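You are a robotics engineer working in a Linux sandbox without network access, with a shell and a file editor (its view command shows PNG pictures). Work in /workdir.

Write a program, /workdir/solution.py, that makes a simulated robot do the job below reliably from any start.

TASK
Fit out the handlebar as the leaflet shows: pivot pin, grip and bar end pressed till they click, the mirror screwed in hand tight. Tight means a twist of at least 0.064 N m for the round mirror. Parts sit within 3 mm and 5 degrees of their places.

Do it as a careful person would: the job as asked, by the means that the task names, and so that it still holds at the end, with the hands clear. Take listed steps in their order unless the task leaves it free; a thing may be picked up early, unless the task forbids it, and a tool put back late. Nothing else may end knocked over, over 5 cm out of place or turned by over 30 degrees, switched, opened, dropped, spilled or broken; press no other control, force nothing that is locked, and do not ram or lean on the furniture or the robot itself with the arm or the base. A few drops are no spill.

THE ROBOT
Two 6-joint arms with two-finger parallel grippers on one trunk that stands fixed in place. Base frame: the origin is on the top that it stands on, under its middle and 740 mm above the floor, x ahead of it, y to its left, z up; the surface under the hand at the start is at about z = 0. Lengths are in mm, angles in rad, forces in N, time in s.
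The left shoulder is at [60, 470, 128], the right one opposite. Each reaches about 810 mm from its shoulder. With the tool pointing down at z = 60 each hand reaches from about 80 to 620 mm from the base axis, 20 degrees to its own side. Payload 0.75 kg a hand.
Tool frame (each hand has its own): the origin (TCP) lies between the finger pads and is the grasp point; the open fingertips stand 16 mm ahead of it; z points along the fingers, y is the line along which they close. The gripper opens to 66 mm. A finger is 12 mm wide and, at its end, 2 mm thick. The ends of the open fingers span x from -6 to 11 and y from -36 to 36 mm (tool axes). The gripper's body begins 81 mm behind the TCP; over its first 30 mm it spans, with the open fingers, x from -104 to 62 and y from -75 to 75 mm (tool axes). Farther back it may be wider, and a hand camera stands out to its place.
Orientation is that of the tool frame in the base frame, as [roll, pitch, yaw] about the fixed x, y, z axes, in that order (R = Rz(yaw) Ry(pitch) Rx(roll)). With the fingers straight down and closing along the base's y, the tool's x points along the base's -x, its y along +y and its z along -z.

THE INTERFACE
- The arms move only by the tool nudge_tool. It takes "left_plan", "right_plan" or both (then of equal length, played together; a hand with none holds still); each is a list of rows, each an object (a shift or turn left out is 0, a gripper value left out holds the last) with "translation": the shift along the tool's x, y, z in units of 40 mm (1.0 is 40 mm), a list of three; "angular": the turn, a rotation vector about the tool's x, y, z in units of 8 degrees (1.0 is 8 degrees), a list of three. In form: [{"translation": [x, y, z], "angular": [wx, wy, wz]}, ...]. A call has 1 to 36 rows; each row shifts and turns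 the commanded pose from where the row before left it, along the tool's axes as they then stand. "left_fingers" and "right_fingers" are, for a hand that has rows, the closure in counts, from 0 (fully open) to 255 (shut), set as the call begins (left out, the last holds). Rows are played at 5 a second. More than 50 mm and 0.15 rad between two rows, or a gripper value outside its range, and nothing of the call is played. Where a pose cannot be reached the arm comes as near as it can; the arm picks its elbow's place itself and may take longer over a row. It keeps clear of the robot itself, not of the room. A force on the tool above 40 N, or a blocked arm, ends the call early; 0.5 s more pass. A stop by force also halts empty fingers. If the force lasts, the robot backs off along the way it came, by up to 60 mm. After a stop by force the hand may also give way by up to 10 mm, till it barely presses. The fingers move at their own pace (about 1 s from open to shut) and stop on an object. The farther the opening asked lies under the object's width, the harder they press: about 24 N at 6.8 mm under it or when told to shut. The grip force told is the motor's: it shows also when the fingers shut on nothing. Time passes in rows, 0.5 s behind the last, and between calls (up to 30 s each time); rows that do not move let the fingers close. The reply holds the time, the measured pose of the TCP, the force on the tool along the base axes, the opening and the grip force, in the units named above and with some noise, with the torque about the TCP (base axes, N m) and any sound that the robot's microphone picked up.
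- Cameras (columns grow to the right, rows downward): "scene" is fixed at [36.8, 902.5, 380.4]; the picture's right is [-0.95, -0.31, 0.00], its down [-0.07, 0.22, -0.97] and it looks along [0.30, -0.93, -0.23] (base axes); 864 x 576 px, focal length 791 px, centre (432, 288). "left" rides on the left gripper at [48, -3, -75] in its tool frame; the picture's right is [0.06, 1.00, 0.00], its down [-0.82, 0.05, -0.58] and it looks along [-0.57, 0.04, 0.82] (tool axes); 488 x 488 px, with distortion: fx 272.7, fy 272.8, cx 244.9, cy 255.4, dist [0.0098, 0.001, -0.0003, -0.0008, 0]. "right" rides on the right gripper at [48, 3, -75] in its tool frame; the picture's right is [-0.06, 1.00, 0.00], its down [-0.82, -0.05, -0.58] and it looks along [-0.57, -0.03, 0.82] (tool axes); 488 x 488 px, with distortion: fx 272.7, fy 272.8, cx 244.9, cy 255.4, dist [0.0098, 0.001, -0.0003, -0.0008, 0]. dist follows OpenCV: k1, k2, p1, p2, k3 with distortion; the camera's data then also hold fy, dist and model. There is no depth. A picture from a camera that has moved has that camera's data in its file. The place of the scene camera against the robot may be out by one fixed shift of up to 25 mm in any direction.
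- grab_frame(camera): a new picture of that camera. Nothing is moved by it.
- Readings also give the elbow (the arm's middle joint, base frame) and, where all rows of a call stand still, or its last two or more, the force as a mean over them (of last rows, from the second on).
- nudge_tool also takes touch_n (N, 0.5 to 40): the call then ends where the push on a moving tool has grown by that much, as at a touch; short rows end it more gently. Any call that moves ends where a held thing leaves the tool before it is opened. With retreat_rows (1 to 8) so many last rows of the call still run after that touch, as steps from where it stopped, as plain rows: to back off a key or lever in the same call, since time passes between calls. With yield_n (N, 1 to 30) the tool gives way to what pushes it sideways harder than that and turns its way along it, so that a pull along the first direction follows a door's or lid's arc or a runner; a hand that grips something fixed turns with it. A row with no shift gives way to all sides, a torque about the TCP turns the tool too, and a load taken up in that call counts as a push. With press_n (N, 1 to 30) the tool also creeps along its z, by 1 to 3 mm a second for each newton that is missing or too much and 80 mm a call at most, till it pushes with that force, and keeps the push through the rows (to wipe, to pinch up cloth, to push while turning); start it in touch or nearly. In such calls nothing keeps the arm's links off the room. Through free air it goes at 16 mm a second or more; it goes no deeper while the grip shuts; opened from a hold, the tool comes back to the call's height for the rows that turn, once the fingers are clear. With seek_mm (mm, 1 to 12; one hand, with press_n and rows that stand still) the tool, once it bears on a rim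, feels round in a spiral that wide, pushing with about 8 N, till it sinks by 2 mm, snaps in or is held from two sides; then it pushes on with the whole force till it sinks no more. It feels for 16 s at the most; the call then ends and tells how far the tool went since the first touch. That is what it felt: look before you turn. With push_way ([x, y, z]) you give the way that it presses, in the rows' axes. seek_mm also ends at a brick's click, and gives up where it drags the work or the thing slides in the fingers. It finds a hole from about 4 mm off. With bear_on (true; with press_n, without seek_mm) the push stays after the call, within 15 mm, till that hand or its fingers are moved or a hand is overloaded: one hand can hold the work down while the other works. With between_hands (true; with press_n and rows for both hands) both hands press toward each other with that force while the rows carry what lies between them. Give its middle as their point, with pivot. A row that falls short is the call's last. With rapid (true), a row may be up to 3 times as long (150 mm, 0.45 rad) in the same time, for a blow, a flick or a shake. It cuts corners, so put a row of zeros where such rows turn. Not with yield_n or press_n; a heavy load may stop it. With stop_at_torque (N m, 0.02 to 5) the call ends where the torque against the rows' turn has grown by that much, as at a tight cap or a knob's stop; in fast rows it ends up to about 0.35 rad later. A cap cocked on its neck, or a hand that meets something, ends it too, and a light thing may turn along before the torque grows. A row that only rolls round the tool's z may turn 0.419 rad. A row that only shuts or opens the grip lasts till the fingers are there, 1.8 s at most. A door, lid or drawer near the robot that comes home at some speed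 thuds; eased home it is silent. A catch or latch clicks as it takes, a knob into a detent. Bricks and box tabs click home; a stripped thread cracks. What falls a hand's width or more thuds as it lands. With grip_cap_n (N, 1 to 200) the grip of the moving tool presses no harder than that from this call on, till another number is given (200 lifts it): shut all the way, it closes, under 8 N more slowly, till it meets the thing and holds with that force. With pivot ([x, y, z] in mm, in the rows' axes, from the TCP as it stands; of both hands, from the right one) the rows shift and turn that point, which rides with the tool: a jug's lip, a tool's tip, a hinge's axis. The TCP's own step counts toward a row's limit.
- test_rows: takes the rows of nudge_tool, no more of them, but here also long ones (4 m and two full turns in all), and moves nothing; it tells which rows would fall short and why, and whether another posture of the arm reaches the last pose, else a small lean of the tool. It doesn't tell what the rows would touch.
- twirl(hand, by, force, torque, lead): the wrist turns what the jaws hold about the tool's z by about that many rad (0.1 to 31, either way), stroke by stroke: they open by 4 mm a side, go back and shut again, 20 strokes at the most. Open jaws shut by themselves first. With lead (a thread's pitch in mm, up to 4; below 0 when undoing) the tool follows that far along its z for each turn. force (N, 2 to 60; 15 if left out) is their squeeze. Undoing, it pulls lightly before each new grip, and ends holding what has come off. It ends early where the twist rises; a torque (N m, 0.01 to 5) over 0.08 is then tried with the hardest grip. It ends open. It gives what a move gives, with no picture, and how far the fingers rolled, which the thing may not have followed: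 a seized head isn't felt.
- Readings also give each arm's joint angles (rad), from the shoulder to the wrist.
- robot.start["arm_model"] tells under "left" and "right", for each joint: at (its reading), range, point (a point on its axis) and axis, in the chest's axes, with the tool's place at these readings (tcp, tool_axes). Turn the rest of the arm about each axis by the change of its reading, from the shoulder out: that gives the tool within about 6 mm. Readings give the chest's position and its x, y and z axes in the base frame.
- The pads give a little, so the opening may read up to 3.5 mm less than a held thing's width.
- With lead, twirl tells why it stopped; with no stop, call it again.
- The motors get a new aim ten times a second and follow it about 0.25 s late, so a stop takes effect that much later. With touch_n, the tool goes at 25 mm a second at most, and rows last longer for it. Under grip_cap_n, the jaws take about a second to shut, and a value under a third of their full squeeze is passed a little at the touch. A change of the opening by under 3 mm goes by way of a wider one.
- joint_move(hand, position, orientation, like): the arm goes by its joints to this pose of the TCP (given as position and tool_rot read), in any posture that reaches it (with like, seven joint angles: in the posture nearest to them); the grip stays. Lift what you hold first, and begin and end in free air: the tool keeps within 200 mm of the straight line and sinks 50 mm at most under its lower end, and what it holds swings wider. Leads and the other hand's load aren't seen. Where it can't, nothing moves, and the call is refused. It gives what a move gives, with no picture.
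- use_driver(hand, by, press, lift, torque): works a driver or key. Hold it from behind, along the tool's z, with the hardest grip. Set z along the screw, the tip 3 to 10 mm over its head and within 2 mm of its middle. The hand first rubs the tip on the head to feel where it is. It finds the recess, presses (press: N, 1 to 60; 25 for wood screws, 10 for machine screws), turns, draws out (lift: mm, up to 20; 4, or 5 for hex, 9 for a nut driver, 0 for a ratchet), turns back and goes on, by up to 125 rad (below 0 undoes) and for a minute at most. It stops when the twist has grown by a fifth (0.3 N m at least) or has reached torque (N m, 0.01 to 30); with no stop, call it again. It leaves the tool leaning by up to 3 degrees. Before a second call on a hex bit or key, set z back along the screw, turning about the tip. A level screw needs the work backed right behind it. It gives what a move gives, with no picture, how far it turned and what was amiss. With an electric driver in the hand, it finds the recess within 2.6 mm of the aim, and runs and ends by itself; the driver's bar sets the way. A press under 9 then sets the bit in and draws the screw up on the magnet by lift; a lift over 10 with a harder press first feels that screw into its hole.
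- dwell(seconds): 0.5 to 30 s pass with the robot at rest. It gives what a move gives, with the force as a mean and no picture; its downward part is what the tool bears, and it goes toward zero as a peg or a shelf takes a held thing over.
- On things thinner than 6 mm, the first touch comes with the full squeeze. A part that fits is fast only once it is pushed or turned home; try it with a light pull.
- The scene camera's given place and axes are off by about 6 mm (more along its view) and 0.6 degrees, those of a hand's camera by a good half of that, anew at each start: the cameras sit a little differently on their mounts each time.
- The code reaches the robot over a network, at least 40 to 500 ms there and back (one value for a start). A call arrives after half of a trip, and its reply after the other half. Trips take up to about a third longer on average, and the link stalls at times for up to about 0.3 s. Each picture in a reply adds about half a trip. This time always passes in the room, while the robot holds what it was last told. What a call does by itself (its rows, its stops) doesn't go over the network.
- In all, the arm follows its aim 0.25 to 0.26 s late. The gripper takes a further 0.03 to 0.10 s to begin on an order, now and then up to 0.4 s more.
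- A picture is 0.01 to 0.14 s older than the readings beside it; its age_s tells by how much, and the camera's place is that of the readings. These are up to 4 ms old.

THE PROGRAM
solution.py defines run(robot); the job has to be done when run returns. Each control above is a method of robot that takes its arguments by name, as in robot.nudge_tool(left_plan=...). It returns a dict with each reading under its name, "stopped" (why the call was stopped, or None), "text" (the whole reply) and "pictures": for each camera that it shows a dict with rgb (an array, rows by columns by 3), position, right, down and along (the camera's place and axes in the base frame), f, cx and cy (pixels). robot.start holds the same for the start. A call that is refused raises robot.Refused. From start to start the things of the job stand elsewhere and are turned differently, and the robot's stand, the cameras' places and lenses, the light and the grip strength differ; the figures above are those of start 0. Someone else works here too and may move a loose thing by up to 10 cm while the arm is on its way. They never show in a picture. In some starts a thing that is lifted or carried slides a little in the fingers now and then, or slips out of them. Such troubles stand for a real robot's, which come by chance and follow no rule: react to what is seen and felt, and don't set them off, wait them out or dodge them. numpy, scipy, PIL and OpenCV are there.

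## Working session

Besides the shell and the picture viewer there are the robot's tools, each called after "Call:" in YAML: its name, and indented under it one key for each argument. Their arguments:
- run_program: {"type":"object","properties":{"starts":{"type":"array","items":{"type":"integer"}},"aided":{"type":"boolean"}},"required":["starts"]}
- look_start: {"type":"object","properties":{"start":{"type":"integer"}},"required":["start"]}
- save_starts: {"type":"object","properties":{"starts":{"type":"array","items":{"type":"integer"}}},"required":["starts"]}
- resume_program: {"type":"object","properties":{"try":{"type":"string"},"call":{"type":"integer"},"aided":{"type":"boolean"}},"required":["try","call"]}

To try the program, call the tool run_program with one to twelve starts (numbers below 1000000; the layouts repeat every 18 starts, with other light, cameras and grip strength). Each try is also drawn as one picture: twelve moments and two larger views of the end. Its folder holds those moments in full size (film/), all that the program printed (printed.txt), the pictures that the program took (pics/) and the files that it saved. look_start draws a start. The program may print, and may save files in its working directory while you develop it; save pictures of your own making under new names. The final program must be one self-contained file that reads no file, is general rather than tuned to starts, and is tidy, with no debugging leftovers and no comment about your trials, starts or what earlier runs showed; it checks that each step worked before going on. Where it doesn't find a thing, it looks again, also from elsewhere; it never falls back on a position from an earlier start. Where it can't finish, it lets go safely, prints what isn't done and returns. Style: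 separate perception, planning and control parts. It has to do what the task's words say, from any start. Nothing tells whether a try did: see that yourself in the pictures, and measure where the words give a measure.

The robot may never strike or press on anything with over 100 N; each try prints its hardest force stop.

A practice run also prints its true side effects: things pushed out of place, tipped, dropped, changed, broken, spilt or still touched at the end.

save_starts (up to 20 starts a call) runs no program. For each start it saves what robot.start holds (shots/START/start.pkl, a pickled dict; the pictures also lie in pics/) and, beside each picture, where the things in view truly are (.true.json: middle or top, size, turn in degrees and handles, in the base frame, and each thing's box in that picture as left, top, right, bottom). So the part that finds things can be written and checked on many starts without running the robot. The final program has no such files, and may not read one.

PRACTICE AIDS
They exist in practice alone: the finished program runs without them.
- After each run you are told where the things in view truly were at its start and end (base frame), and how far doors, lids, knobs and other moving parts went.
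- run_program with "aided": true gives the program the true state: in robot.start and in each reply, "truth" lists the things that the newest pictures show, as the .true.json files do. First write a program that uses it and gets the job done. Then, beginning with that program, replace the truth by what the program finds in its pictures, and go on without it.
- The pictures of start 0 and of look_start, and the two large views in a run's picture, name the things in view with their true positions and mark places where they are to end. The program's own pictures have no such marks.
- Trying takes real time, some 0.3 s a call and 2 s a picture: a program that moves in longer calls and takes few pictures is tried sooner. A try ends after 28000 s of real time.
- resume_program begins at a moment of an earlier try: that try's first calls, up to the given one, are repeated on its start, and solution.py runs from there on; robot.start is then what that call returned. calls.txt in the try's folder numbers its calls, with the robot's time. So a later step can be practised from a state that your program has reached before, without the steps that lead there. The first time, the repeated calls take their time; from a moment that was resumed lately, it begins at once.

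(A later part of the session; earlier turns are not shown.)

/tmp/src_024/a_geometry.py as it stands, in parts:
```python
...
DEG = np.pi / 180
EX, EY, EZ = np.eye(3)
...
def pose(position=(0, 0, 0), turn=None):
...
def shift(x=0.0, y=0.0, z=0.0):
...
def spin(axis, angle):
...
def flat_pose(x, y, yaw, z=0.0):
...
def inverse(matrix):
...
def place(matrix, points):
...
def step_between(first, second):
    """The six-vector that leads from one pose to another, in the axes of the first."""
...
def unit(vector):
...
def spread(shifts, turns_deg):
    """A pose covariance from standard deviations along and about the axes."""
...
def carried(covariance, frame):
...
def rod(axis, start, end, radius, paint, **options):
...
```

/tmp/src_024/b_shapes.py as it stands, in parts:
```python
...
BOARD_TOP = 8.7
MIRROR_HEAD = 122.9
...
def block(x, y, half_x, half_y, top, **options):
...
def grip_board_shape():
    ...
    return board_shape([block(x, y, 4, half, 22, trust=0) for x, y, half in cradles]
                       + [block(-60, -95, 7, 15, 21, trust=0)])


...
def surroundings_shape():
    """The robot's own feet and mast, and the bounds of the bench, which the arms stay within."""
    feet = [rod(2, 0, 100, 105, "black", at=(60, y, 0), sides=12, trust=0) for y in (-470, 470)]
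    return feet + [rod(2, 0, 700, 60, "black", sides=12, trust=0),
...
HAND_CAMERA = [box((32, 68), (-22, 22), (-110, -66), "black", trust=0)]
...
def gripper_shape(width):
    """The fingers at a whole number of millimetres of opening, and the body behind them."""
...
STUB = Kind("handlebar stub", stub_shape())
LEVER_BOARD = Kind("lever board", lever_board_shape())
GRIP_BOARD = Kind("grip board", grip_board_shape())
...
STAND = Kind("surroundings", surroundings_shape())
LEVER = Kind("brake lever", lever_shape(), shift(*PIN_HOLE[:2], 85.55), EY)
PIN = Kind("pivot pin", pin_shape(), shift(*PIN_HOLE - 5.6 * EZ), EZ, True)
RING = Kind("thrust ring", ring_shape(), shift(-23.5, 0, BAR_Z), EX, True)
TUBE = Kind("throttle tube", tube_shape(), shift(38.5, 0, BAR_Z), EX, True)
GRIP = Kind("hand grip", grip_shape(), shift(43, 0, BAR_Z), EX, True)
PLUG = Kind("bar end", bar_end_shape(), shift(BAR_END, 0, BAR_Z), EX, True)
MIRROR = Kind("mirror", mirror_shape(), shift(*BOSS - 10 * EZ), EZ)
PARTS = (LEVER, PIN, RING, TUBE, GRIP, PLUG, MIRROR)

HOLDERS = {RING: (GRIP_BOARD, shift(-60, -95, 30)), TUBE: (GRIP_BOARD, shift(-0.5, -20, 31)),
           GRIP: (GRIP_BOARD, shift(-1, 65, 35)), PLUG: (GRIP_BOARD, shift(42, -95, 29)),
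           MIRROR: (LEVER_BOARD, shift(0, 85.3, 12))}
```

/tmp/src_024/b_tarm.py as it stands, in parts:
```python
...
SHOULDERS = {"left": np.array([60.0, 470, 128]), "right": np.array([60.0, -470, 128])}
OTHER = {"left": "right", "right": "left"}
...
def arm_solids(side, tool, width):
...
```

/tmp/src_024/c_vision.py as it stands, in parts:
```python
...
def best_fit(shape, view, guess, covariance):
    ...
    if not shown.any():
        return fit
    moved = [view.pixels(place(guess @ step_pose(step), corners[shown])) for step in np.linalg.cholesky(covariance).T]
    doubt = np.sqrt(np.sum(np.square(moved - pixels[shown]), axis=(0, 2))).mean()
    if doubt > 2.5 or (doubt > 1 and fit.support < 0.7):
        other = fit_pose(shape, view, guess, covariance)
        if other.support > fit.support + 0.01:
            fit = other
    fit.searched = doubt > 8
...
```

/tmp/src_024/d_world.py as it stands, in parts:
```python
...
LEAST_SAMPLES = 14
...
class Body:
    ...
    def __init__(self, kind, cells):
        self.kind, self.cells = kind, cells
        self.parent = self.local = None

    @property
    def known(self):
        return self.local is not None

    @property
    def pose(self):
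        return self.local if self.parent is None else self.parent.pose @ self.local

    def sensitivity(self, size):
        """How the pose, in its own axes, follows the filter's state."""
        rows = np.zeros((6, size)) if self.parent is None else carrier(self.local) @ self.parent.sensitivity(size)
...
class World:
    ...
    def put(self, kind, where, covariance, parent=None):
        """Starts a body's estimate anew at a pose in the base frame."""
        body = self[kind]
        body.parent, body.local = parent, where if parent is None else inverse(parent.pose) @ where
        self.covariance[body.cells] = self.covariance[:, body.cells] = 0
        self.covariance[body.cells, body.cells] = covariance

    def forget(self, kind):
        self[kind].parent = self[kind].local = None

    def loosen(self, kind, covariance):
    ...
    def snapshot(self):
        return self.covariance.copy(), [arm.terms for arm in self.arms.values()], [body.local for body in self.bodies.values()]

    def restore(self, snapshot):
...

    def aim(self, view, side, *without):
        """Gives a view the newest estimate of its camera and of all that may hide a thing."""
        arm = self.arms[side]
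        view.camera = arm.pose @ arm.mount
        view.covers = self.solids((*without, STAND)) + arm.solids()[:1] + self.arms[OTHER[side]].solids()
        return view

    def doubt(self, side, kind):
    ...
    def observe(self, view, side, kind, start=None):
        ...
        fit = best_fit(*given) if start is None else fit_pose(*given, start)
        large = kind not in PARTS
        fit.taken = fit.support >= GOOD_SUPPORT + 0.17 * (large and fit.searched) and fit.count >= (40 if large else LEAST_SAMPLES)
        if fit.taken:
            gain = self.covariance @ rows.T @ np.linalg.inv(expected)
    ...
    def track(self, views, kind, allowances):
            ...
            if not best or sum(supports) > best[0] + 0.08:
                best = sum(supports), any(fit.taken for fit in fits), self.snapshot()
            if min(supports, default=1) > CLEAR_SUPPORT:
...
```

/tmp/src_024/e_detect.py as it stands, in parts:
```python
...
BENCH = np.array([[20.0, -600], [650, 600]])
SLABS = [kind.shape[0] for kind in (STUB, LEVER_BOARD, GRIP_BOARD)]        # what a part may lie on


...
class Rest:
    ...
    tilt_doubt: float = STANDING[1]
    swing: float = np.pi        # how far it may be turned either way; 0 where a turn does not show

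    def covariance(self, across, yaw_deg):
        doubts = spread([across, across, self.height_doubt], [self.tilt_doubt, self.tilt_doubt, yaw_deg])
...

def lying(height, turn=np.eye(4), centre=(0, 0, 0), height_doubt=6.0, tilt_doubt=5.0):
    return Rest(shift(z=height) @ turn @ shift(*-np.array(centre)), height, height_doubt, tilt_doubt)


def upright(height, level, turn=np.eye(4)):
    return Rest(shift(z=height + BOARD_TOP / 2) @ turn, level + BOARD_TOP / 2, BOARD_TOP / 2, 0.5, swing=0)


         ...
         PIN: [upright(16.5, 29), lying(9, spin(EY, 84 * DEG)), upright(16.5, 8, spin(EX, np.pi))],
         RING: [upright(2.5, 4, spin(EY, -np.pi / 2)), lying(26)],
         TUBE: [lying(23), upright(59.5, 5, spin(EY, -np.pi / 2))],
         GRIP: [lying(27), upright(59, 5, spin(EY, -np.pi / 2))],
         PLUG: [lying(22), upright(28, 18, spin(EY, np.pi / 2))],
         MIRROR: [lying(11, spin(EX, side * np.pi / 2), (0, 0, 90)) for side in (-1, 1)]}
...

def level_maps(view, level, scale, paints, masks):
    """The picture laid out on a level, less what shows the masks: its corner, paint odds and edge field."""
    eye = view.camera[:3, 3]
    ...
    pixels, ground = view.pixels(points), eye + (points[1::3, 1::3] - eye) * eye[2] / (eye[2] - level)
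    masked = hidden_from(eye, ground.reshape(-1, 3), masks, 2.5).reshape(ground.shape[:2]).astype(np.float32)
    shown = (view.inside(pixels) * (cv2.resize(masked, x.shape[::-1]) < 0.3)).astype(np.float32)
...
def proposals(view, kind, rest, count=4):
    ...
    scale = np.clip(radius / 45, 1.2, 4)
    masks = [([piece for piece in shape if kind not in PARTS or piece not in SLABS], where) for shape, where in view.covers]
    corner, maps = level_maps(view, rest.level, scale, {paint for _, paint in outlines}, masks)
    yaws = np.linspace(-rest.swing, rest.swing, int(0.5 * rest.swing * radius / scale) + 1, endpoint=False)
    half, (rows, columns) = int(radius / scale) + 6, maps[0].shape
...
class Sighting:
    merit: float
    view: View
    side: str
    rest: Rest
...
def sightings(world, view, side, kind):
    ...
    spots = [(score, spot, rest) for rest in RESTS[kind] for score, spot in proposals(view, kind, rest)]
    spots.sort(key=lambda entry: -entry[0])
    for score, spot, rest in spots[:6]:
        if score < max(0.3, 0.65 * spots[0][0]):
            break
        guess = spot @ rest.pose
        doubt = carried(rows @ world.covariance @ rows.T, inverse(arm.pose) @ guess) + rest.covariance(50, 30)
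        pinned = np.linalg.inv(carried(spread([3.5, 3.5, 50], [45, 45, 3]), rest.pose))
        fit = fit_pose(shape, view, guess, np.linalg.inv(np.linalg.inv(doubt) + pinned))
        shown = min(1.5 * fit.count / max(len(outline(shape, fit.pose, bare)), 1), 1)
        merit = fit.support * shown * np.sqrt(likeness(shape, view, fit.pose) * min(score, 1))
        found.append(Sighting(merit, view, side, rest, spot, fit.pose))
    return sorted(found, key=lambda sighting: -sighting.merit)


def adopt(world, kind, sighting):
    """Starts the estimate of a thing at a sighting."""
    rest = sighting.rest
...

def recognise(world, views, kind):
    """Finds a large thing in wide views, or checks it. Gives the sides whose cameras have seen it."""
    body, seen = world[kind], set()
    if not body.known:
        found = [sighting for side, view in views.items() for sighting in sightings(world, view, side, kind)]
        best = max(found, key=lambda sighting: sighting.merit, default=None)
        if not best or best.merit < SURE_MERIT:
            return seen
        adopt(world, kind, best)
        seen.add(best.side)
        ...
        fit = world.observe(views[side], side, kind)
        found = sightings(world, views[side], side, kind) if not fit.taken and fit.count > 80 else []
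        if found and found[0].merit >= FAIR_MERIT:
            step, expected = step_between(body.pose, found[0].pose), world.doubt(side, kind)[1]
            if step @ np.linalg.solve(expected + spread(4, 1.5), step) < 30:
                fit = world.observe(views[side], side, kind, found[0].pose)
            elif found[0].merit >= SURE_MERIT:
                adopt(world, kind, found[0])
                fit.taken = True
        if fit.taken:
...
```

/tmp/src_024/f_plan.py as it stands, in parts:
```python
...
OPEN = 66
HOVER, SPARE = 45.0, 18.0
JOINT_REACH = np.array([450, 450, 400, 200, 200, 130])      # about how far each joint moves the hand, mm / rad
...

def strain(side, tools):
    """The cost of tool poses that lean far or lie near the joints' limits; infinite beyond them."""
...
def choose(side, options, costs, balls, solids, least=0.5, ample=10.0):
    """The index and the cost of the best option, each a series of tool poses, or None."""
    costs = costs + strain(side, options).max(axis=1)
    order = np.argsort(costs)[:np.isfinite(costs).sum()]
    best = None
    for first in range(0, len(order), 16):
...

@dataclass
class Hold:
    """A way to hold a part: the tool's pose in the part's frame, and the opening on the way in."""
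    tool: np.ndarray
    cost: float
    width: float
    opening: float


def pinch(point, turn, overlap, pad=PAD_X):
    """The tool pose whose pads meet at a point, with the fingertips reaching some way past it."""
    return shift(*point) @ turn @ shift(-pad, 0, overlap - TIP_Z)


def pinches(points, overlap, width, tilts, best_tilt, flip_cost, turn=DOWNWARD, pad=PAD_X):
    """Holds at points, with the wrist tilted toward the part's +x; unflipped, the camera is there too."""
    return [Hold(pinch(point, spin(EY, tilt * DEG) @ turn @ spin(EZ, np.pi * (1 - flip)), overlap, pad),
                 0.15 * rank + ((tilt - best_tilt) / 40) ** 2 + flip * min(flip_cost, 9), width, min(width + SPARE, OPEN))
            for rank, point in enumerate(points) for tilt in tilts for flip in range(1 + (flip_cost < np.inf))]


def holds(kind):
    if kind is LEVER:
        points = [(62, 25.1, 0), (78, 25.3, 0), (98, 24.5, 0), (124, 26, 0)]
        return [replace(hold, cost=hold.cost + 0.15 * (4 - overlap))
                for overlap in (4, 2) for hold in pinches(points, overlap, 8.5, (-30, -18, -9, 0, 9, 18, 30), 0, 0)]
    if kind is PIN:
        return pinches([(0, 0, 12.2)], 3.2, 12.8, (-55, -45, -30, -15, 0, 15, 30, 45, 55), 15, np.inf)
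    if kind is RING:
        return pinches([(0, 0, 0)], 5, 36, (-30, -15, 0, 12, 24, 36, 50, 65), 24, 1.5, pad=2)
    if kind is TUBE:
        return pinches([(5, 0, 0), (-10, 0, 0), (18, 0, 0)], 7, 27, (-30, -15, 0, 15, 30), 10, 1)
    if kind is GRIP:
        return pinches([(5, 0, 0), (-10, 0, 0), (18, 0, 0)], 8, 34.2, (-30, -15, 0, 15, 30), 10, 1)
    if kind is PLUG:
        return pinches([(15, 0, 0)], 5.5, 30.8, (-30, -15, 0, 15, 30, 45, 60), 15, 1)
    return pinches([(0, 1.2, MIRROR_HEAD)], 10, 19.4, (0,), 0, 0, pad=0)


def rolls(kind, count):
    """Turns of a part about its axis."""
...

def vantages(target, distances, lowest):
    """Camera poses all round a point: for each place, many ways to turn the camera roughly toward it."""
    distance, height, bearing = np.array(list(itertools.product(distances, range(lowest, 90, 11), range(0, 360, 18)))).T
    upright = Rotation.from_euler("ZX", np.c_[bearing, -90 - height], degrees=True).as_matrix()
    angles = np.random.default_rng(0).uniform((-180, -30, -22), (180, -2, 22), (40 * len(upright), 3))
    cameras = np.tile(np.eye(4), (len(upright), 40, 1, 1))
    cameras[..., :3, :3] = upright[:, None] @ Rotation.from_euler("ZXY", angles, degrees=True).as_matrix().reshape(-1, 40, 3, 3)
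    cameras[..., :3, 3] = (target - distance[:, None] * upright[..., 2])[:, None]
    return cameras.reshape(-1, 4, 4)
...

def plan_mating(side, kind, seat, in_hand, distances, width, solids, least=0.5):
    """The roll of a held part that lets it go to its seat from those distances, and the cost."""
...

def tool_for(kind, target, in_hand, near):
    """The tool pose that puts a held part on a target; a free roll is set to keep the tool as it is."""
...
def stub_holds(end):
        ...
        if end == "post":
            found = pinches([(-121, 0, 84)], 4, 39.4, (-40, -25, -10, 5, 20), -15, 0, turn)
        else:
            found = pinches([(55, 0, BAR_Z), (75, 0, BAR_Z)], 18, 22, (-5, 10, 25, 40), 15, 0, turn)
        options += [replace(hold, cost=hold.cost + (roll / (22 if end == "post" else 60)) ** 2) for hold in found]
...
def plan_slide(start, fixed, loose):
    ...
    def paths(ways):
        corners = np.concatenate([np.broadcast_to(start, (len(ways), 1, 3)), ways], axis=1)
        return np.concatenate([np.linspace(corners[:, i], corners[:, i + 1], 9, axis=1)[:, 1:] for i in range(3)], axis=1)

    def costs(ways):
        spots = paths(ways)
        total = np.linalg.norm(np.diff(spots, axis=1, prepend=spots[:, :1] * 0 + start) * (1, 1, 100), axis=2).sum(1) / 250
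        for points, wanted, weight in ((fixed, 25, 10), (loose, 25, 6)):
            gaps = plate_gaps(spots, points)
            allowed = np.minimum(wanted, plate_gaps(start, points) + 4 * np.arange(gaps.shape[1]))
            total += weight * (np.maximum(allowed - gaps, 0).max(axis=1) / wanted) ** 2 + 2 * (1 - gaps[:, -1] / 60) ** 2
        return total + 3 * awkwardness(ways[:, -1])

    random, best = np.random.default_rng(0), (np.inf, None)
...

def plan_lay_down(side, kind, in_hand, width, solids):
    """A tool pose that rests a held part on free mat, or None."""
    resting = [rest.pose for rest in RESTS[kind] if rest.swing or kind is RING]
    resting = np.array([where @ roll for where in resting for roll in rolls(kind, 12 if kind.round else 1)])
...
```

```bash
cd /workdir; python - <<'EOF'
import re
def sub(path, old, new, count=1):
    s=open(path).read()
    assert s.count(old)>=1, (path, old[:60])
    if count==1: assert s.count(old)==1, (path, old[:60], s.count(old))
    open(path,'w').write(s.replace(old,new))
B='src/b_shapes.py'; D='src/d_world.py'; E='src/e_detect.py'
sub(B,'feet = [rod(2, 0, 100, 105,','feet = [rod(2, 0, 190, 105,')
sub(B,'[block(-60, -95, 7, 15, 21, trust=0)]','[block(-60, -95, 7, 16, 21, trust=0)]')
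sub(B,'''PARTS = (LEVER, PIN, RING, TUBE, GRIP, PLUG, MIRROR)

''','''PARTS = (LEVER, PIN, RING, TUBE, GRIP, PLUG, MIRROR)
SLABS = [kind.shape[0] for kind in (STUB, LEVER_BOARD, GRIP_BOARD)]        # what a part may lie on

''')
sub(D,'''        self.parent = self.local = None

    @property
    def known(self):''','''        self.parent = self.local = None
        self.lead = np.array([350.0, 0, 0])     # where to begin a search while the pose is not known

    @property
    def known(self):''')
sub(D,'''    def sensitivity(self, size):
        """How the pose, in its own axes''','''    @property
    def position(self):
        return self.pose[:3, 3] if self.known else self.lead

    def sensitivity(self, size):
        """How the pose, in its own axes''')
sub(D,'''        self[kind].parent = self[kind].local = None
''','''        body = self[kind]
        body.lead = body.position
        body.parent = body.local = None
''')
sub(D,'''        return self.covariance.copy(), [arm.terms for arm in self.arms.values()], [body.local for body in self.bodies.values()]
''','''        return (self.covariance.copy(), [arm.terms for arm in self.arms.values()],
                [body.local for body in self.bodies.values()])
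''')
sub(D,'''    def aim(self, view, side, *without):
        """Gives a view the newest estimate of its camera and of all that may hide a thing."""
        arm = self.arms[side]
        view.camera = arm.pose @ arm.mount
        view.covers = self.solids((*without, STAND)) + arm.solids()[:1] + self.arms[OTHER[side]].solids()
        return view
''','''    def aim(self, view, side, kind=None, *without):
        """Gives a view the newest estimate of its camera and of all that may hide a thing."""
        arm = self.arms[side]
        things = [([piece for piece in shape if kind not in PARTS or piece not in SLABS], where)
                  for shape, where in self.solids((kind, *without, STAND))]
        view.camera, view.covers = arm.pose @ arm.mount, things + arm.solids()[:1] + self.arms[OTHER[side]].solids()
        return view
''')
sub(D,'''        large = kind not in PARTS
        fit.taken = fit.support >= GOOD_SUPPORT + 0.17 * (large and fit.searched) and fit.count >= (40 if large else LEAST_SAMPLES)
''','''        support, count = (GOOD_SUPPORT, LEAST_SAMPLES) if kind in PARTS else (GOOD_SUPPORT + 0.17 * fit.searched, 40)
        fit.taken = fit.support >= support and fit.count >= count
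''')
sub(D,'''        return fit



    def track(self, views, kind, allowances):
        """Refits a part in several views, allowing for no more of a move than they ask for; True if it is seen."""''','''        return fit

    def track(self, views, kind, allowances):
        """Refits a part in several views, allowing for no more of a move than they ask for.

        Gives the best support that it has in one of them, or 0 if it is not seen.
        """''')
sub(D,'best = sum(supports), any(fit.taken for fit in fits), self.snapshot()','best = sum(supports), max(fit.support * fit.taken for fit in fits), self.snapshot()')
sub(E,'''SLABS = [kind.shape[0] for kind in (STUB, LEVER_BOARD, GRIP_BOARD)]        # what a part may lie on
''','')
sub(E,'''    swing: float = np.pi        # how far it may be turned either way; 0 where a turn does not show
''','''    swing: float = np.pi        # how far it may be turned either way; 0 where a turn does not show
    steady: bool = True         # whether it may be laid on the mat like that
''')
sub(E,'''def lying(height, turn=np.eye(4), centre=(0, 0, 0), height_doubt=6.0, tilt_doubt=5.0):
    return Rest(shift(z=height) @ turn @ shift(*-np.array(centre)), height, height_doubt, tilt_doubt)


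def upright(height, level, turn=np.eye(4)):
    return Rest(shift(z=height + BOARD_TOP / 2) @ turn, level + BOARD_TOP / 2, BOARD_TOP / 2, 0.5, swing=0)
''','''def lying(height, turn=np.eye(4), centre=(0, 0, 0), height_doubt=6.0, tilt_doubt=8.0, steady=True):
    return Rest(shift(z=height) @ turn @ shift(*-np.array(centre)), height, height_doubt, tilt_doubt, steady=steady)


def upright(height, level, turn=np.eye(4), height_doubt=BOARD_TOP / 2, tilt_doubt=0.5, steady=False):
    return Rest(shift(z=height + BOARD_TOP / 2) @ turn, level + BOARD_TOP / 2, height_doubt, tilt_doubt, 0, steady)
''')
sub(E,'''         RING: [upright(2.5, 4, spin(EY, -np.pi / 2)), lying(26)],''','''         RING: [upright(2.5, 4, spin(EY, -np.pi / 2), 6, 12, steady=True), lying(26, steady=False)],''')
sub(E,'PLUG: [lying(22), upright','PLUG: [lying(22, tilt_doubt=10), upright')
sub(E,'''def level_maps(view, level, scale, paints, masks):
    """The picture laid out on a level, less what shows the masks: its corner, paint odds and edge field."""''','''def level_maps(view, level, scale, paints):
    """The picture laid out on a level, less what shows known things: its corner, paint odds and edge field."""''')
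sub(E,'ground.reshape(-1, 3), masks, 2.5)','ground.reshape(-1, 3), view.covers, 2.5)')
sub(E,'''    masks = [([piece for piece in shape if kind not in PARTS or piece not in SLABS], where) for shape, where in view.covers]
    corner, maps = level_maps(view, rest.level, scale, {paint for _, paint in outlines}, masks)
''','''    corner, maps = level_maps(view, rest.level, scale, {paint for _, paint in outlines})
''')
sub(E,'''    merit: float
    view: View''','''    merit: float
    support: float
    view: View''')
sub(E,'''    spots.sort(key=lambda entry: -entry[0])
    for score, spot, rest in spots[:6]:
        if score < max(0.3, 0.65 * spots[0][0]):
            break
        guess = spot @ rest.pose
        doubt = carried(rows @ world.covariance @ rows.T, inverse(arm.pose) @ guess) + rest.covariance(50, 30)
        pinned = np.linalg.inv(carried(spread([3.5, 3.5, 50], [45, 45, 3]), rest.pose))
        fit = fit_pose(shape, view, guess, np.linalg.inv(np.linalg.inv(doubt) + pinned))
        shown = min(1.5 * fit.count / max(len(outline(shape, fit.pose, bare)), 1), 1)
        merit = fit.support * shown * np.sqrt(likeness(shape, view, fit.pose) * min(score, 1))
        found.append(Sighting(merit, view, side, rest, spot, fit.pose))
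''','''    spots.sort(key=lambda entry: -entry[0])
    spots = [entry for entry in spots[:6] if entry[0] >= max(0.3, 0.65 * spots[0][0])]
    if kind in HOLDERS:
        board, where = HOLDERS[kind]
        spots.append((0.8, world[board].pose @ shift(*where[:2, 3]), lying(where[2, 3], np.eye(4), 0 * EZ, 1.5, 2)))
    for score, spot, rest in spots:
        guess, sight = spot @ rest.pose, unit(place(inverse(spot), view.camera[:3, 3]))
        doubt = carried(rows @ world.covariance @ rows.T, inverse(arm.pose) @ guess) + rest.covariance(50, 30)
        on_ray = spread(3.5, [45, 45, 3])
        on_ray[:3, :3] += 50 ** 2 * np.outer(sight, sight)
        doubt = np.linalg.inv(np.linalg.inv(doubt) + np.linalg.inv(carried(on_ray, rest.pose)))
        fit = fit_pose(shape, view, guess, doubt)
        shown = min(1.5 * fit.count / max(len(outline(shape, fit.pose, bare)), 1), 1)
        merit = fit.support * shown * np.sqrt(likeness(shape, view, fit.pose) * min(score, 1))
        found.append(Sighting(merit, fit.support, view, side, rest, spot, fit.pose))
''')
sub(E,'''def recognise(world, views, kind):
    """Finds a large thing in wide views, or checks it. Gives the sides whose cameras have seen it."""
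    body, seen = world[kind], set()
    if not body.known:
        found = [sighting for side, view in views.items() for sighting in sightings(world, view, side, kind)]
        best = max(found, key=lambda sighting: sighting.merit, default=None)
        if not best or best.merit < SURE_MERIT:
            return seen
''','''def best_sighting(world, views, kind, least):
    """The most likely place of a thing in some views, if it has that much merit."""
    found = [sighting for side, view in views.items() for sighting in sightings(world, view, side, kind)]
    return max((sighting for sighting in found if sighting.merit >= least), key=lambda s: s.merit, default=None)


def refind(world, views, kind):
    """Refits a part. One that lies loose and shows poorly is taken to be where it shows better. True if seen."""
    support = world.track(views, kind, [spread(0.2, 0.2), spread(3, 4)])
    if support < CLEAR_SUPPORT and world[kind].parent in (None, world[LEVER_BOARD], world[GRIP_BOARD]):
        best = best_sighting(world, views, kind, FAIR_MERIT)
        if best and best.support > support + 0.08:
            adopt(world, kind, best)
            return True
    return support > 0


def recognise(world, views, kind):
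    """Finds a large thing in wide views, or checks it. Gives the sides whose cameras have seen it."""
    body, seen = world[kind], set()
    if not body.known:
        best = best_sighting(world, views, kind, WEAK_MERIT)
        if not best or best.merit < SURE_MERIT:
            body.lead = best.spot[:3, 3] if best else body.lead
            return seen
''')
sub(E,'''        found = sightings(world, views[side], side, kind) if not fit.taken and fit.count > 80 else []
        if found and found[0].merit >= FAIR_MERIT:
            step, expected = step_between(body.pose, found[0].pose), world.doubt(side, kind)[1]
            if step @ np.linalg.solve(expected + spread(4, 1.5), step) < 30:
                fit = world.observe(views[side], side, kind, found[0].pose)
            elif found[0].merit >= SURE_MERIT:
                adopt(world, kind, found[0])
''','''        best = not fit.taken and fit.count > 80 and best_sighting(world, {side: views[side]}, kind, FAIR_MERIT)
        if best:
            step, expected = step_between(body.pose, best.pose), world.doubt(side, kind)[1]
            if step @ np.linalg.solve(expected + spread(4, 1.5), step) < 30:
                fit = world.observe(views[side], side, kind, best.pose)
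            elif best.merit >= SURE_MERIT:
                adopt(world, kind, best)
''')
EOF
sed -n 90,111p src/a_geometry.py; sed -n 286,326p src/c_vision.py; cat dev/lib.py | cut -c1-220
```

```text
    sine = np.linalg.norm(axis)
    return rotation(axis * np.arctan2(sine, np.dot(first, second)) / max(sine, 1e-12))


def spread(shifts, turns_deg):
    """A pose covariance from standard deviations along and about the axes."""
    return np.diag(np.r_[np.ones(3) * shifts, np.ones(3) * turns_deg * DEG] ** 2)


def carrier(frame):
    """The matrix that takes a small step of some frame to the step of a frame placed within it."""
    turn, (x, y, z) = frame[:3, :3].T, frame[:3, 3]
    change = np.zeros((6, 6))
    change[:3, :3] = change[3:, 3:] = turn
    change[:3, 3:] = turn @ np.array([[0, z, -y], [-z, 0, x], [y, -x, 0]])
    return change


def carried(covariance, frame):
    return carrier(frame) @ covariance @ carrier(frame).T


    own = edges.piece[:, None] == np.unique(edges.piece)
    return np.hstack([own * (WIDTH_BIAS * inward[:, None]), *(own * (SHIFT_BIAS * normals[:, [i]]) for i in (0, 1))])


def fit_pose(shape, view, guess, covariance, start=None):
    """Fits a shape to a view, given a guess with that covariance; with no start, one is searched for."""
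    where = search_pose(shape, view, guess, covariance) if start is None else start
    for reach, widths in ((6, (2.5, 2, 1.5, 1.2)), (4, (1.2, 1, 0.8)), (3, (0.8, 0.7, 0.7))):
        matches = match_edges(shape, view, where, reach)
        if matches is None:
            return Fit(guess, covariance)
        edges, slopes, offsets, strengths = matches
        prior, step, back = np.eye(slopes.shape[1]), np.zeros(slopes.shape[1]), np.zeros(slopes.shape[1])
        prior[:6, :6], back[:6] = np.linalg.inv(covariance), step_between(where, guess)
        for width in widths:
            target, belief = soft_match(offsets, strengths, slopes @ step, width)
            weighted = slopes.T * (belief * edges.trust / (width + 0.3) ** 2)
            posterior = np.linalg.inv(weighted @ slopes + prior)
            step = posterior @ (weighted @ target + prior @ back)
        where = where @ step_pose(step[:6])
    return Fit(where, posterior[:6, :6], np.average(belief, weights=edges.trust) / 0.8, len(edges))


def best_fit(shape, view, guess, covariance):
    """Fits from the guess, and also by a search where the guess may be some pixels off."""
    fit = fit_pose(shape, view, guess, covariance, guess)
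    corners = np.vstack([piece.points[::len(piece.points) // 4] for piece in shape])
    pixels = view.pixels(place(guess, corners))
    shown = view.inside(pixels, -50)
    if not shown.any():
        return fit
    moved = [view.pixels(place(guess @ step_pose(step), corners[shown])) for step in np.linalg.cholesky(covariance).T]
    doubt = np.sqrt(np.sum(np.square(moved - pixels[shown]), axis=(0, 2))).mean()
    if doubt > 2.5 or (doubt > 1 and fit.support < 0.7):
        other = fit_pose(shape, view, guess, covariance)
        if other.support > fit.support + 0.01:
            fit = other
    fit.searched = doubt > 8
    return fit


import sys,pickle,json,time,glob; sys.path.insert(0,'/workdir/dev')
for _f in sorted(glob.glob('/workdir/src/*.py')): exec(compile(open(_f).read(),_f,'exec'))
from sheet import sheet
from scipy.optimize import least_squares
cv2.setNumThreads(1)
np.set_printoptions(suppress=True,linewidth=200,precision=2)
class NS:
    def __init__(s,P): s.__dict__.update(P)
def draw(view,items,scale=2,crop=None,gamma=.75):
    im=(255*(np.clip(view.rgb[...,::-1],0,255)/255)**gamma).astype('uint8')
    im=cv2.resize(im,None,fx=scale,fy=scale,interpolation=cv2.INTER_CUBIC); allp=[]
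    for k,(shape,where) in enumerate(items):
        e=outline(shape,where,view,3.0); px=view.pixels(place(where,e.points)); allp.append(px)
        for u in (px+.5)*scale-.5: cv2.circle(im,tuple(np.round(u*16).astype(int)),12,[(0,255,255),(255,0,255),(0,255,0),(0,128,255),(255,255,0)][k%5],-1,cv2.LINE_AA,4)
    if crop:
        px=np.vstack(allp); c=(px.min(0)+px.max(0))/2 if len(px) else np.array([244,244])
        if not np.isscalar(crop): c=view.pixels(np.array(crop[1],float)); crop=crop[0]
        a=np.clip(c-crop/2,0,view.size-crop).astype(int)*scale; im=im[a[1]:a[1]+crop*scale,a[0]:a[0]+crop*scale]
    return im
def load_start(s): return pickle.load(open(f'/workdir/shots/{s}/start.pkl','rb'))
def truth(s):
    T={}
    for f in glob.glob(f'/workdir/shots/{s}/pics/*.true.json'): T.update({t['name']:t for t in json.load(open(f))['things']})
    return T
def labels(view,items):
    """per-pixel name of the nearest piece's (kind,paint)"""
    ys,xs=np.mgrid[0:488,0:488]; rays=view.rays(np.c_[xs.ravel(),ys.ravel()]); eye=view.camera[:3,3]
    best=np.full(len(rays),1e9); lab=np.zeros(len(rays),int); names=[None]
    for name,shape,where in items:
        back=inverse(where); e=place(back,eye); R=rays@back[:3,:3].T; Rn=R/np.linalg.norm(R,axis=1)[:,None]
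        for pc in shape:
            c=pc.centre-e; near=np.flatnonzero(np.linalg.norm(c)**2-np.maximum(Rn@c,0)**2<pc.radius**2)
            st=pc.planes[:,:3]@e+pc.planes[:,3]; sl=R[near]@pc.planes[:,:3].T; cut=-st/np.where(abs(sl)<1e-9,1e-9,sl)
            en=np.where(sl<0,cut,0).max(1,initial=0); lv=np.where(sl>=0,cut,1e9).min(1,initial=1e9); hit=(en<lv)&(en<best[near])
            names.append((name,pc.paint)); best[near[hit]]=en[hit]; lab[near[hit]]=len(names)-1
    return lab.reshape(488,488),names
TN={'handlebar stub':STUB,'lever board':LEVER_BOARD,'grip board':GRIP_BOARD}
def put_truth(w,T):
    for n,k in TN.items():
        if n in T: w.put(k,flat_pose(*T[n]['centre'][:2],T[n]['yaw']*DEG),flat_spread(3,1))
    for k,(b,p) in HOLDERS.items():
        if w[b].known: w.put(k,w[b].pose@p,spread(1,.7),w[b])
    if 'pivot pin' in T: w.put(PIN,shift(*T['pivot pin']['centre']),spread([3,3,.7],.2))
    if 'brake lever' in T:
        t=T['brake lever']; w.put(LEVER,flat_pose(*t['centre'][:2],t['yaw']*DEG,t['centre'][2])@shift(-73,-14,0),spread([3,3,2],[2+t['tilt']*.7,1.5+t['tilt']*.3,1.5]))
    if 'handlebar leaflet' in T:
        t=T['handlebar leaflet']; w.put(LEAFLET,flat_pose(*t['centre'][:2],(t['yaw']+90)*DEG)@shift(-96.5),flat_spread(3,1))
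def load_ck(run,name):
    class U(pickle.Unpickler):
        def persistent_load(s,p):
            if p[0]=='kind': return next(k for k in globals().values() if isinstance(k,Kind) and k.name==p[1])
            return None if p[0]=='robot' else globals()[p[1]]
    return U(open('/workdir/runs/%s/ck_%s.pkl'%(run,name),'rb')).load()[1]
KINDS={k.name:k for k in list(globals().values()) if isinstance(k,Kind)}
def load_view(run,tag,start_n=0):
    """a logged view (ov/TAG.pkl) with its picture from pics/"""
    d=pickle.load(open(f'/workdir/runs/{run}/ov/{tag}.pkl','rb')); pic=dict(d['picture'])
    import PIL.Image
    f=d.get('file')
    if f is None:
        c=[g for g in sorted(glob.glob(f'/workdir/runs/{run}/pics/*_{d["side"]}.json')) if np.allclose(json.load(open(g))['position'],pic['position'],atol=.06)]
        f=c[0][:-5]+'.png'
    pic['rgb']=np.array(PIL.Image.open(f).convert('RGB'))
    a=d['arms'][d['side']]; v=View(pic,a[0]@d['mount'],balance=d['balance'])
    v.covers=[(gripper_shape(round(a[1])),a[0])]; v.bodies=d['bodies']; v.arms=d['arms']; v.side=d['side']
    return v
def survey_views(s,run='021'):
    st,data,T=pickle.load(open(glob.glob(f'/workdir/runs/{run}*_start{s}/survey.pkl')[0],'rb'))
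    w=World(st); steps=[(st,{k:st['pictures'][k] for k in SHOULDERS})]+data
    return w,steps,T
def ortho(view,z=0,x=(-100,900),y=(-800,700),mm=2.5):
    X,Y=np.meshgrid(np.arange(x[1],x[0],-mm),np.arange(y[1],y[0],-mm),indexing='ij'); P=np.dstack([X,Y,np.full(X.shape,z)])
    loc=place(inverse(view.camera),P); px=view.project(loc); im=view.sample(view.rgb,px); im[loc[...,2]<20]=0
    return np.clip(im,0,255).astype('uint8')[...,::-1]
class Plan2D:
    """top view: robot at the bottom, its left to the left"""
    def __init__(s,k=.8): s.k=k; s.im=np.full((int(700*k),int(900*k),3),255,'uint8')
    def px(s,q): q=np.array(q)[...,:2]; return np.round(np.stack([450-q[...,1],680-q[...,0]],-1)*s.k).astype('int32')
    def shape(s,shape,where,c=(0,0,0)):
        for p in shape:
            q=place(where,p.points)[:,:2]; cv2.polylines(s.im,[s.px(q[ConvexHull(q).vertices])],True,c,1,cv2.LINE_AA)
    def line(s,q,c): cv2.polylines(s.im,[s.px(q)],False,c,2,cv2.LINE_AA); cv2.circle(s.im,tuple(s.px(q[0])),4,c,-1)
    def world(s,w):
        for k,b in w.bodies.items():
            if b.known and k is not STAND: s.shape(k.shape,b.pose)
```

```bash
cd /workdir; cat > /tmp/ed.py <<'EOF'
def sub(path, old, new, count=1):
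    s=open(path).read()
    assert s.count(old)>=1, (path, old[:60])
    if count==1: assert s.count(old)==1, (path, old[:60], s.count(old))
    open(path,'w').write(s.replace(old,new))
def between(path, first, last, new):
    """replaces from the start of `first` up to (not including) `last` (None: the end)"""
    s=open(path).read(); assert s.count(first)==1,(path,first,s.count(first)); i=s.index(first); j=len(s) if last is None else s.index(last,i)
    open(path,'w').write(s[:i]+new+s[j:])
A,B,T,C,D,E,F,G,H,I=('/workdir/src/'+n+'.py' for n in 'a_geometry b_shapes b_tarm c_vision d_world e_detect f_plan g_control h_skills i_fitting'.split())
EOF
python - <<'EOF'
exec(open('/tmp/ed.py').read())
sub(E,'''        spots.append((0.8, world[board].pose @ shift(*where[:2, 3]), lying(where[2, 3], np.eye(4), 0 * EZ, 1.5, 2)))''',
'''        x, y, z = where[:3, 3]
        spots.append((0.8, world[board].pose @ shift(x, y), lying(z, height_doubt=1.5, tilt_doubt=2)))''')
sub(E,'unit(place(inverse(spot), view.camera[:3, 3]))','unit(place(inverse(spot), view.camera[:3, 3]) - EZ * rest.level)')

sub(F,'''    costs = costs + strain(side, options).max(axis=1)
    order =''','''    costs = costs + strain(side, options).max(axis=1)
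    costs[lowest(options, balls).min(axis=1) < least] = np.inf
    order =''')
sub(F,'''def strain(side, tools):''','''def lowest(tools, balls):
    """The gap between some balls and the table at each of many tool poses."""
    return (tools[..., 2, :3] @ balls[:, :3].T - balls[:, 3]).min(axis=-1) + tools[..., 2, 3]


def strain(side, tools):''')
between(F,'@dataclass\nclass Hold:','def vantages(','''@dataclass
class Hold:
    """A way to hold a part: the tool's pose in the part's frame, and the opening on the way in."""
    tool: np.ndarray
    cost: float
    width: float
    opening: float = OPEN


def pinch(point, turn, overlap, pad):
    """The tool pose whose pads meet at a point, with the fingertips reaching some way past it."""
    return shift(*point) @ turn @ shift(-pad, 0, overlap - TIP_Z)


def pinches(points, overlap, width, tilts, best_tilt, flip_costs=(0, 0), turn=DOWNWARD, pad=PAD_X):
    """Holds at points, with the wrist tilted toward the part's +x; unflipped, the camera is there too."""
    return [Hold(pinch(point, spin(EY, tilt * DEG) @ turn @ spin(EZ, np.pi * (1 - flip)), overlap, pad),
                 0.15 * rank + min(((tilt - best_tilt) / 40) ** 2, 2) + cost, width)
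            for rank, point in enumerate(points) for tilt in tilts
            for flip, cost in enumerate(flip_costs) if cost is not None]


def lever_holds(turn):
    points = [(62, 25.1, 0), (78, 25.3, 0), (98, 24.5, 0), (124, 26, 0)]
    return [replace(hold, cost=hold.cost + cost) for overlap, cost in ((4, 0), (7, 0.15), (2, 0.3))
            for hold in pinches(points, overlap, 8.5, (-45, -30, -18, -9, 0, 9, 18, 30, 45), 0, turn=turn)]


@functools.lru_cache(maxsize=None)
def holds(kind):
    """The holds in which a part may be brought to its seat."""
    if kind is LEVER:
        return lever_holds(DOWNWARD)
    if kind is PIN:
        return pinches([(0, 0, 12.2)], 3.2, 12.8, (-55, -45, -30, -15, 0, 15, 30, 45, 55), 15, (0, None))
    if kind is RING:
        by_the_tips = pinches([(1.6, 0, -3.4)], 0, 36, (40, 45, 52), 24, (2, 2), pad=PAD_X)
        return pinches([(0, 0, 0)], 5, 36, (-30, -15, 0, 12, 24, 36, 50, 65), 24, (0, 1.5), pad=2) + by_the_tips
    if kind in (TUBE, GRIP):
        overlap, width = (7, 27) if kind is TUBE else (8, 34.2)
        return pinches([(5, 0, 0), (-10, 0, 0), (18, 0, 0)], overlap, width, range(-45, 46, 15), 10, (0, 1))
    if kind is PLUG:
        return pinches([(15, 0, 0)], 5.5, 30.8, range(-30, 61, 15), 15, (0, 1))
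    return pinches([(0, 1.2, MIRROR_HEAD)], 10, 19.4, (0,), 0, pad=0)


@functools.lru_cache(maxsize=None)
def all_holds(kind):
    """Also those that serve only to lay a part down elsewhere or to pass it on."""
    makeshift = []
    if kind is LEVER:
        makeshift = lever_holds(np.eye(4))
    elif kind is PIN:
        makeshift = pinches([(0, 0, 10.5)], 3.2, 12.8, range(75, 181, 15), 90)
    elif kind is PLUG:
        makeshift = pinches([(15, 0, 0)], 5.5, 30.8, (-45, -60, -90), -45)
    elif kind is MIRROR:
        makeshift = [replace(hold, tool=spin(EZ, turn) @ spin(EY, -np.pi / 2) @ hold.tool)
                     for turn in np.array([-105, -90, -75, 75, 90, 105]) * DEG
                     for hold in pinches([(58, 0, 0), (42, 0, 0)], 4, 9, (-45, -30, -15, 0, 15), -15)]
    return holds(kind) + makeshift


def rolls(kind, count):
    """Turns of a part about its axis."""
    return np.array([spin(kind.axis, angle) for angle in np.arange(count) * 2 * np.pi / count])


''')
sub(F,'def vantages(target, distances, lowest):','def vantages(target, distances, flattest):')
sub(F,'''    distance, height, bearing = np.array(list(itertools.product(distances, range(lowest, 90, 11), range(0, 360, 18)))).T
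''','''    places = itertools.product(distances, range(flattest, 90, 11), range(0, 360, 18))
    distance, height, bearing = np.array(list(places)).T
''')
sub(F,'''    cameras[..., :3, :3] = upright[:, None] @ Rotation.from_euler("ZXY", angles, degrees=True).as_matrix().reshape(-1, 40, 3, 3)
''','''    askew = Rotation.from_euler("ZXY", angles, degrees=True).as_matrix().reshape(-1, 40, 3, 3)
    cameras[..., :3, :3] = upright[:, None] @ askew
''')
between(F,'def plan_mating(','def tool_for(','''def plan_mating(side, kind, seat, in_hand, distances, width, solids, least):
    """The roll of a held part that lets it go to its seat from those distances, and the cost; or None."""
    if kind is MIRROR and in_hand[2, 2] > -0.9:
        return None
    ends = seat @ rolls(kind, 1 if kind is LEVER else 24)
    options = np.stack([ends @ shift(*kind.axis * distance) @ inverse(in_hand) for distance in distances], axis=1)
    best = choose(side, options, np.zeros(len(ends)), hand_balls(round(width)), solids, least, ample=4)
    return best and (ends[best[0]], best[1])


def approaches(kind, options, count):
    """The tool poses on the way in, in a part's frame, and the cost, for holds at each roll of a round part."""
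    turns = rolls(kind, count if kind.round else 1)
    tools = (turns @ np.array([hold.tool for hold in options])[:, None]).reshape(-1, 1, 4, 4)
    backs = np.array([shift(z=-back) for back in (0, 4, 12, HOVER)])
    return tools @ backs, np.repeat([hold.cost for hold in options], len(turns))


def plan_pick(side, kind, where, options, solids, tried=()):
    """The best of some holds for taking a part, rather unlike the tool poses tried before; or None."""
    where = shift(z=max(-place(where, part_points(kind))[:, 2].min(), 0)) @ where
    best = None
    for width, (spare, extra) in itertools.product({hold.width for hold in options}, ((18, 0), (9, 0.3))):
        tools, costs = approaches(kind, [hold for hold in options if hold.width == width], 36)
        for tool in tried:
            differences = (where @ tools[:, 0] - tool)[:, :3] * (50, 50, 50, 1)
            costs = costs + 0.4 * (np.linalg.norm(differences, axis=(1, 2)) < 14)
        balls = np.vstack([hand_balls(round(width)), hand_balls(round(width + spare))])
        found = choose(side, where @ tools, costs + extra, balls, solids, -1, 3)
        if found and (not best or found[1] < best.cost):
            best = Hold(tools[found[0], 0], found[1], width, width + spare)
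    return best


def plan_transfer(kind, in_hand, tools, costs, takers, solids_at):
    """The best of many tool poses at which a held part is left for one of the takers (side: holds), or None."""
    found = []
    for side, options in takers.items():
        if options:
            reaches, hold_costs = approaches(kind, options, 18)
            tips = hand_balls(round(options[0].width))[::3]
            for tool, cost in zip(tools, costs):
                ways = tool @ in_hand @ reaches[:, ::3]
                totals = (hold_costs + strain(side, ways).max(axis=1))[lowest(ways[:, 0], tips) > -1]
                found.append((cost + totals.min(initial=np.inf), side, tool))
    for cost, side, tool in sorted(found, key=lambda option: option[0])[:25]:
        if np.isfinite(cost) and plan_pick(side, kind, tool @ in_hand, takers[side], solids_at(tool)):
            return tool
    return None


def plan_lay_down(side, kind, in_hand, width, solids, takers=None):
    """A tool pose that rests a held part on free mat, in reach of one of the takers if any are given; or None."""
    turns = rolls(kind, 12 if kind.round else 1)
    resting = np.array([rest.pose @ turn for rest in RESTS[kind] if rest.steady for turn in turns])
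    resting[:, 2, 3] -= [place(where, part_points(kind))[:, 2].min() - 1 for where in resting]
    spots = itertools.product(range(130, 500, 50), range(-400, 401, 50), np.arange(8) * np.pi / 4)
    tools = (np.array([flat_pose(*spot) for spot in spots])[:, None] @ resting @ inverse(in_hand)).reshape(-1, 4, 4)
    costs = strain(side, tools) + strain(side, shift(z=LIFT) @ tools)
    costs += np.linalg.norm(tools[:, :2, 3] - (300, 0.3 * SHOULDERS[side][1]), axis=1) / 150
    balls = hand_balls(round(width) + 14)
    some = np.flatnonzero(np.isfinite(costs) & (lowest(tools, balls) > -0.5))
    some = np.random.default_rng(0).permutation(some)[:1500]
    if len(some):
        lifted = [(shape, shift(z=FAR) @ where) for shape, where in solids]
        some = some[clearances(side, shift(z=FAR) @ tools[some], with_part(balls, kind, in_hand), lifted) > 18]
    if not len(some):
        return None
    if takers is None:
        return tools[some[costs[some].argmin()]]
    return plan_transfer(kind, in_hand, tools[some], costs[some] / 2, takers, lambda tool: solids)


def plan_offer(side, kind, in_hand, width, solids, options):
    """A tool pose at which a part is held out in the air, and those of some holds that the other hand may use."""
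    aloft = shift(z=1000)
    giver, balls = arm_solids(side, np.eye(4), width + 14)[:2], hand_balls(round(width) + 18)
    giver = [(shape, aloft) for shape, _ in giver]
    options = [hold for hold in options if not kind.round
               and gaps_to(giver, place(aloft @ in_hand @ hold.tool, balls[:, :3]), balls[:, 3]).min() > 8]
    random = np.random.default_rng(0)
    tools = np.tile(np.eye(4), (6000, 1, 1))
    tools[:, :3, :3] = Rotation.from_quat(random.normal(size=(len(tools), 4))).as_matrix()
    tools[:, :3, 3] = random.uniform((230, -100, 200), (400, 100, 330), (len(tools), 3))
    costs = strain(side, tools) + strain(side, tools @ shift(z=-HOVER))
    some = np.flatnonzero(np.isfinite(costs))
    some = some[clearances(side, tools[some], with_part(balls, kind, in_hand), solids) > 25]
    goal = plan_transfer(kind, in_hand, tools[some], costs[some] / 2, {OTHER[side]: options},
                         lambda tool: solids + arm_solids(side, tool, width))
    return goal, options


''')
between(F,'\n\ndef plan_lay_down(side, kind, in_hand, width, solids):',None,'')
sub(F,'HOVER, SPARE = 45.0, 18.0','HOVER, LIFT = 45.0, 35.0')
sub(F,'(-40, -25, -10, 5, 20), -15, 0, turn)','(-40, -25, -10, 5, 20), -15, turn=turn)')
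sub(F,'(-5, 10, 25, 40), 15, 0, turn)','(-5, 10, 25, 40), 15, turn=turn)')
sub(F,'''        return np.concatenate([np.linspace(corners[:, i], corners[:, i + 1], 9, axis=1)[:, 1:] for i in range(3)], axis=1)
''','''        return np.hstack([np.linspace(corners[:, i], corners[:, i + 1], 9, axis=1)[:, 1:] for i in range(3)])
''')
sub(F,'''        total = np.linalg.norm(np.diff(spots, axis=1, prepend=spots[:, :1] * 0 + start) * (1, 1, 100), axis=2).sum(1) / 250
''','''        steps = np.diff(spots - start, axis=1, prepend=0)
        total = np.linalg.norm(steps * (1, 1, 100), axis=2).sum(axis=1) / 250
''')
sub(F,'''            total += weight * (np.maximum(allowed - gaps, 0).max(axis=1) / wanted) ** 2 + 2 * (1 - gaps[:, -1] / 60) ** 2
''','''            total += weight * (np.maximum(allowed - gaps, 0).max(axis=1) / wanted) ** 2
            total += 2 * (1 - gaps[:, -1] / 60) ** 2
''')
sub(F,'''    giver, balls = arm_solids(side, np.eye(4), width + 14)[:2], hand_balls(round(width) + 18)
    giver = [(shape, aloft) for shape, _ in giver]
''','''    giver, balls = [(gripper_shape(round(width)), aloft), (HAND_CAMERA, aloft)], hand_balls(round(width) + 18)
''')
EOF
tail -5 src/f_plan.py | cat -A | cut -c1-100
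```

```text
            steps = random.normal(size=(400, 3, 3)) * scale * np.array([(60, 60, 0.5)] * 2 + [WORKIN
            ways = np.concatenate([elite, elite[random.integers(len(elite), size=400)] + steps])$
            elite = ways[np.argsort(costs(ways))[:10]]$
        best = min(best, (costs(elite[:1])[0], paths(elite[:1])[0]), key=lambda option: option[0])$
    return np.vstack([start, best[1]])$
```

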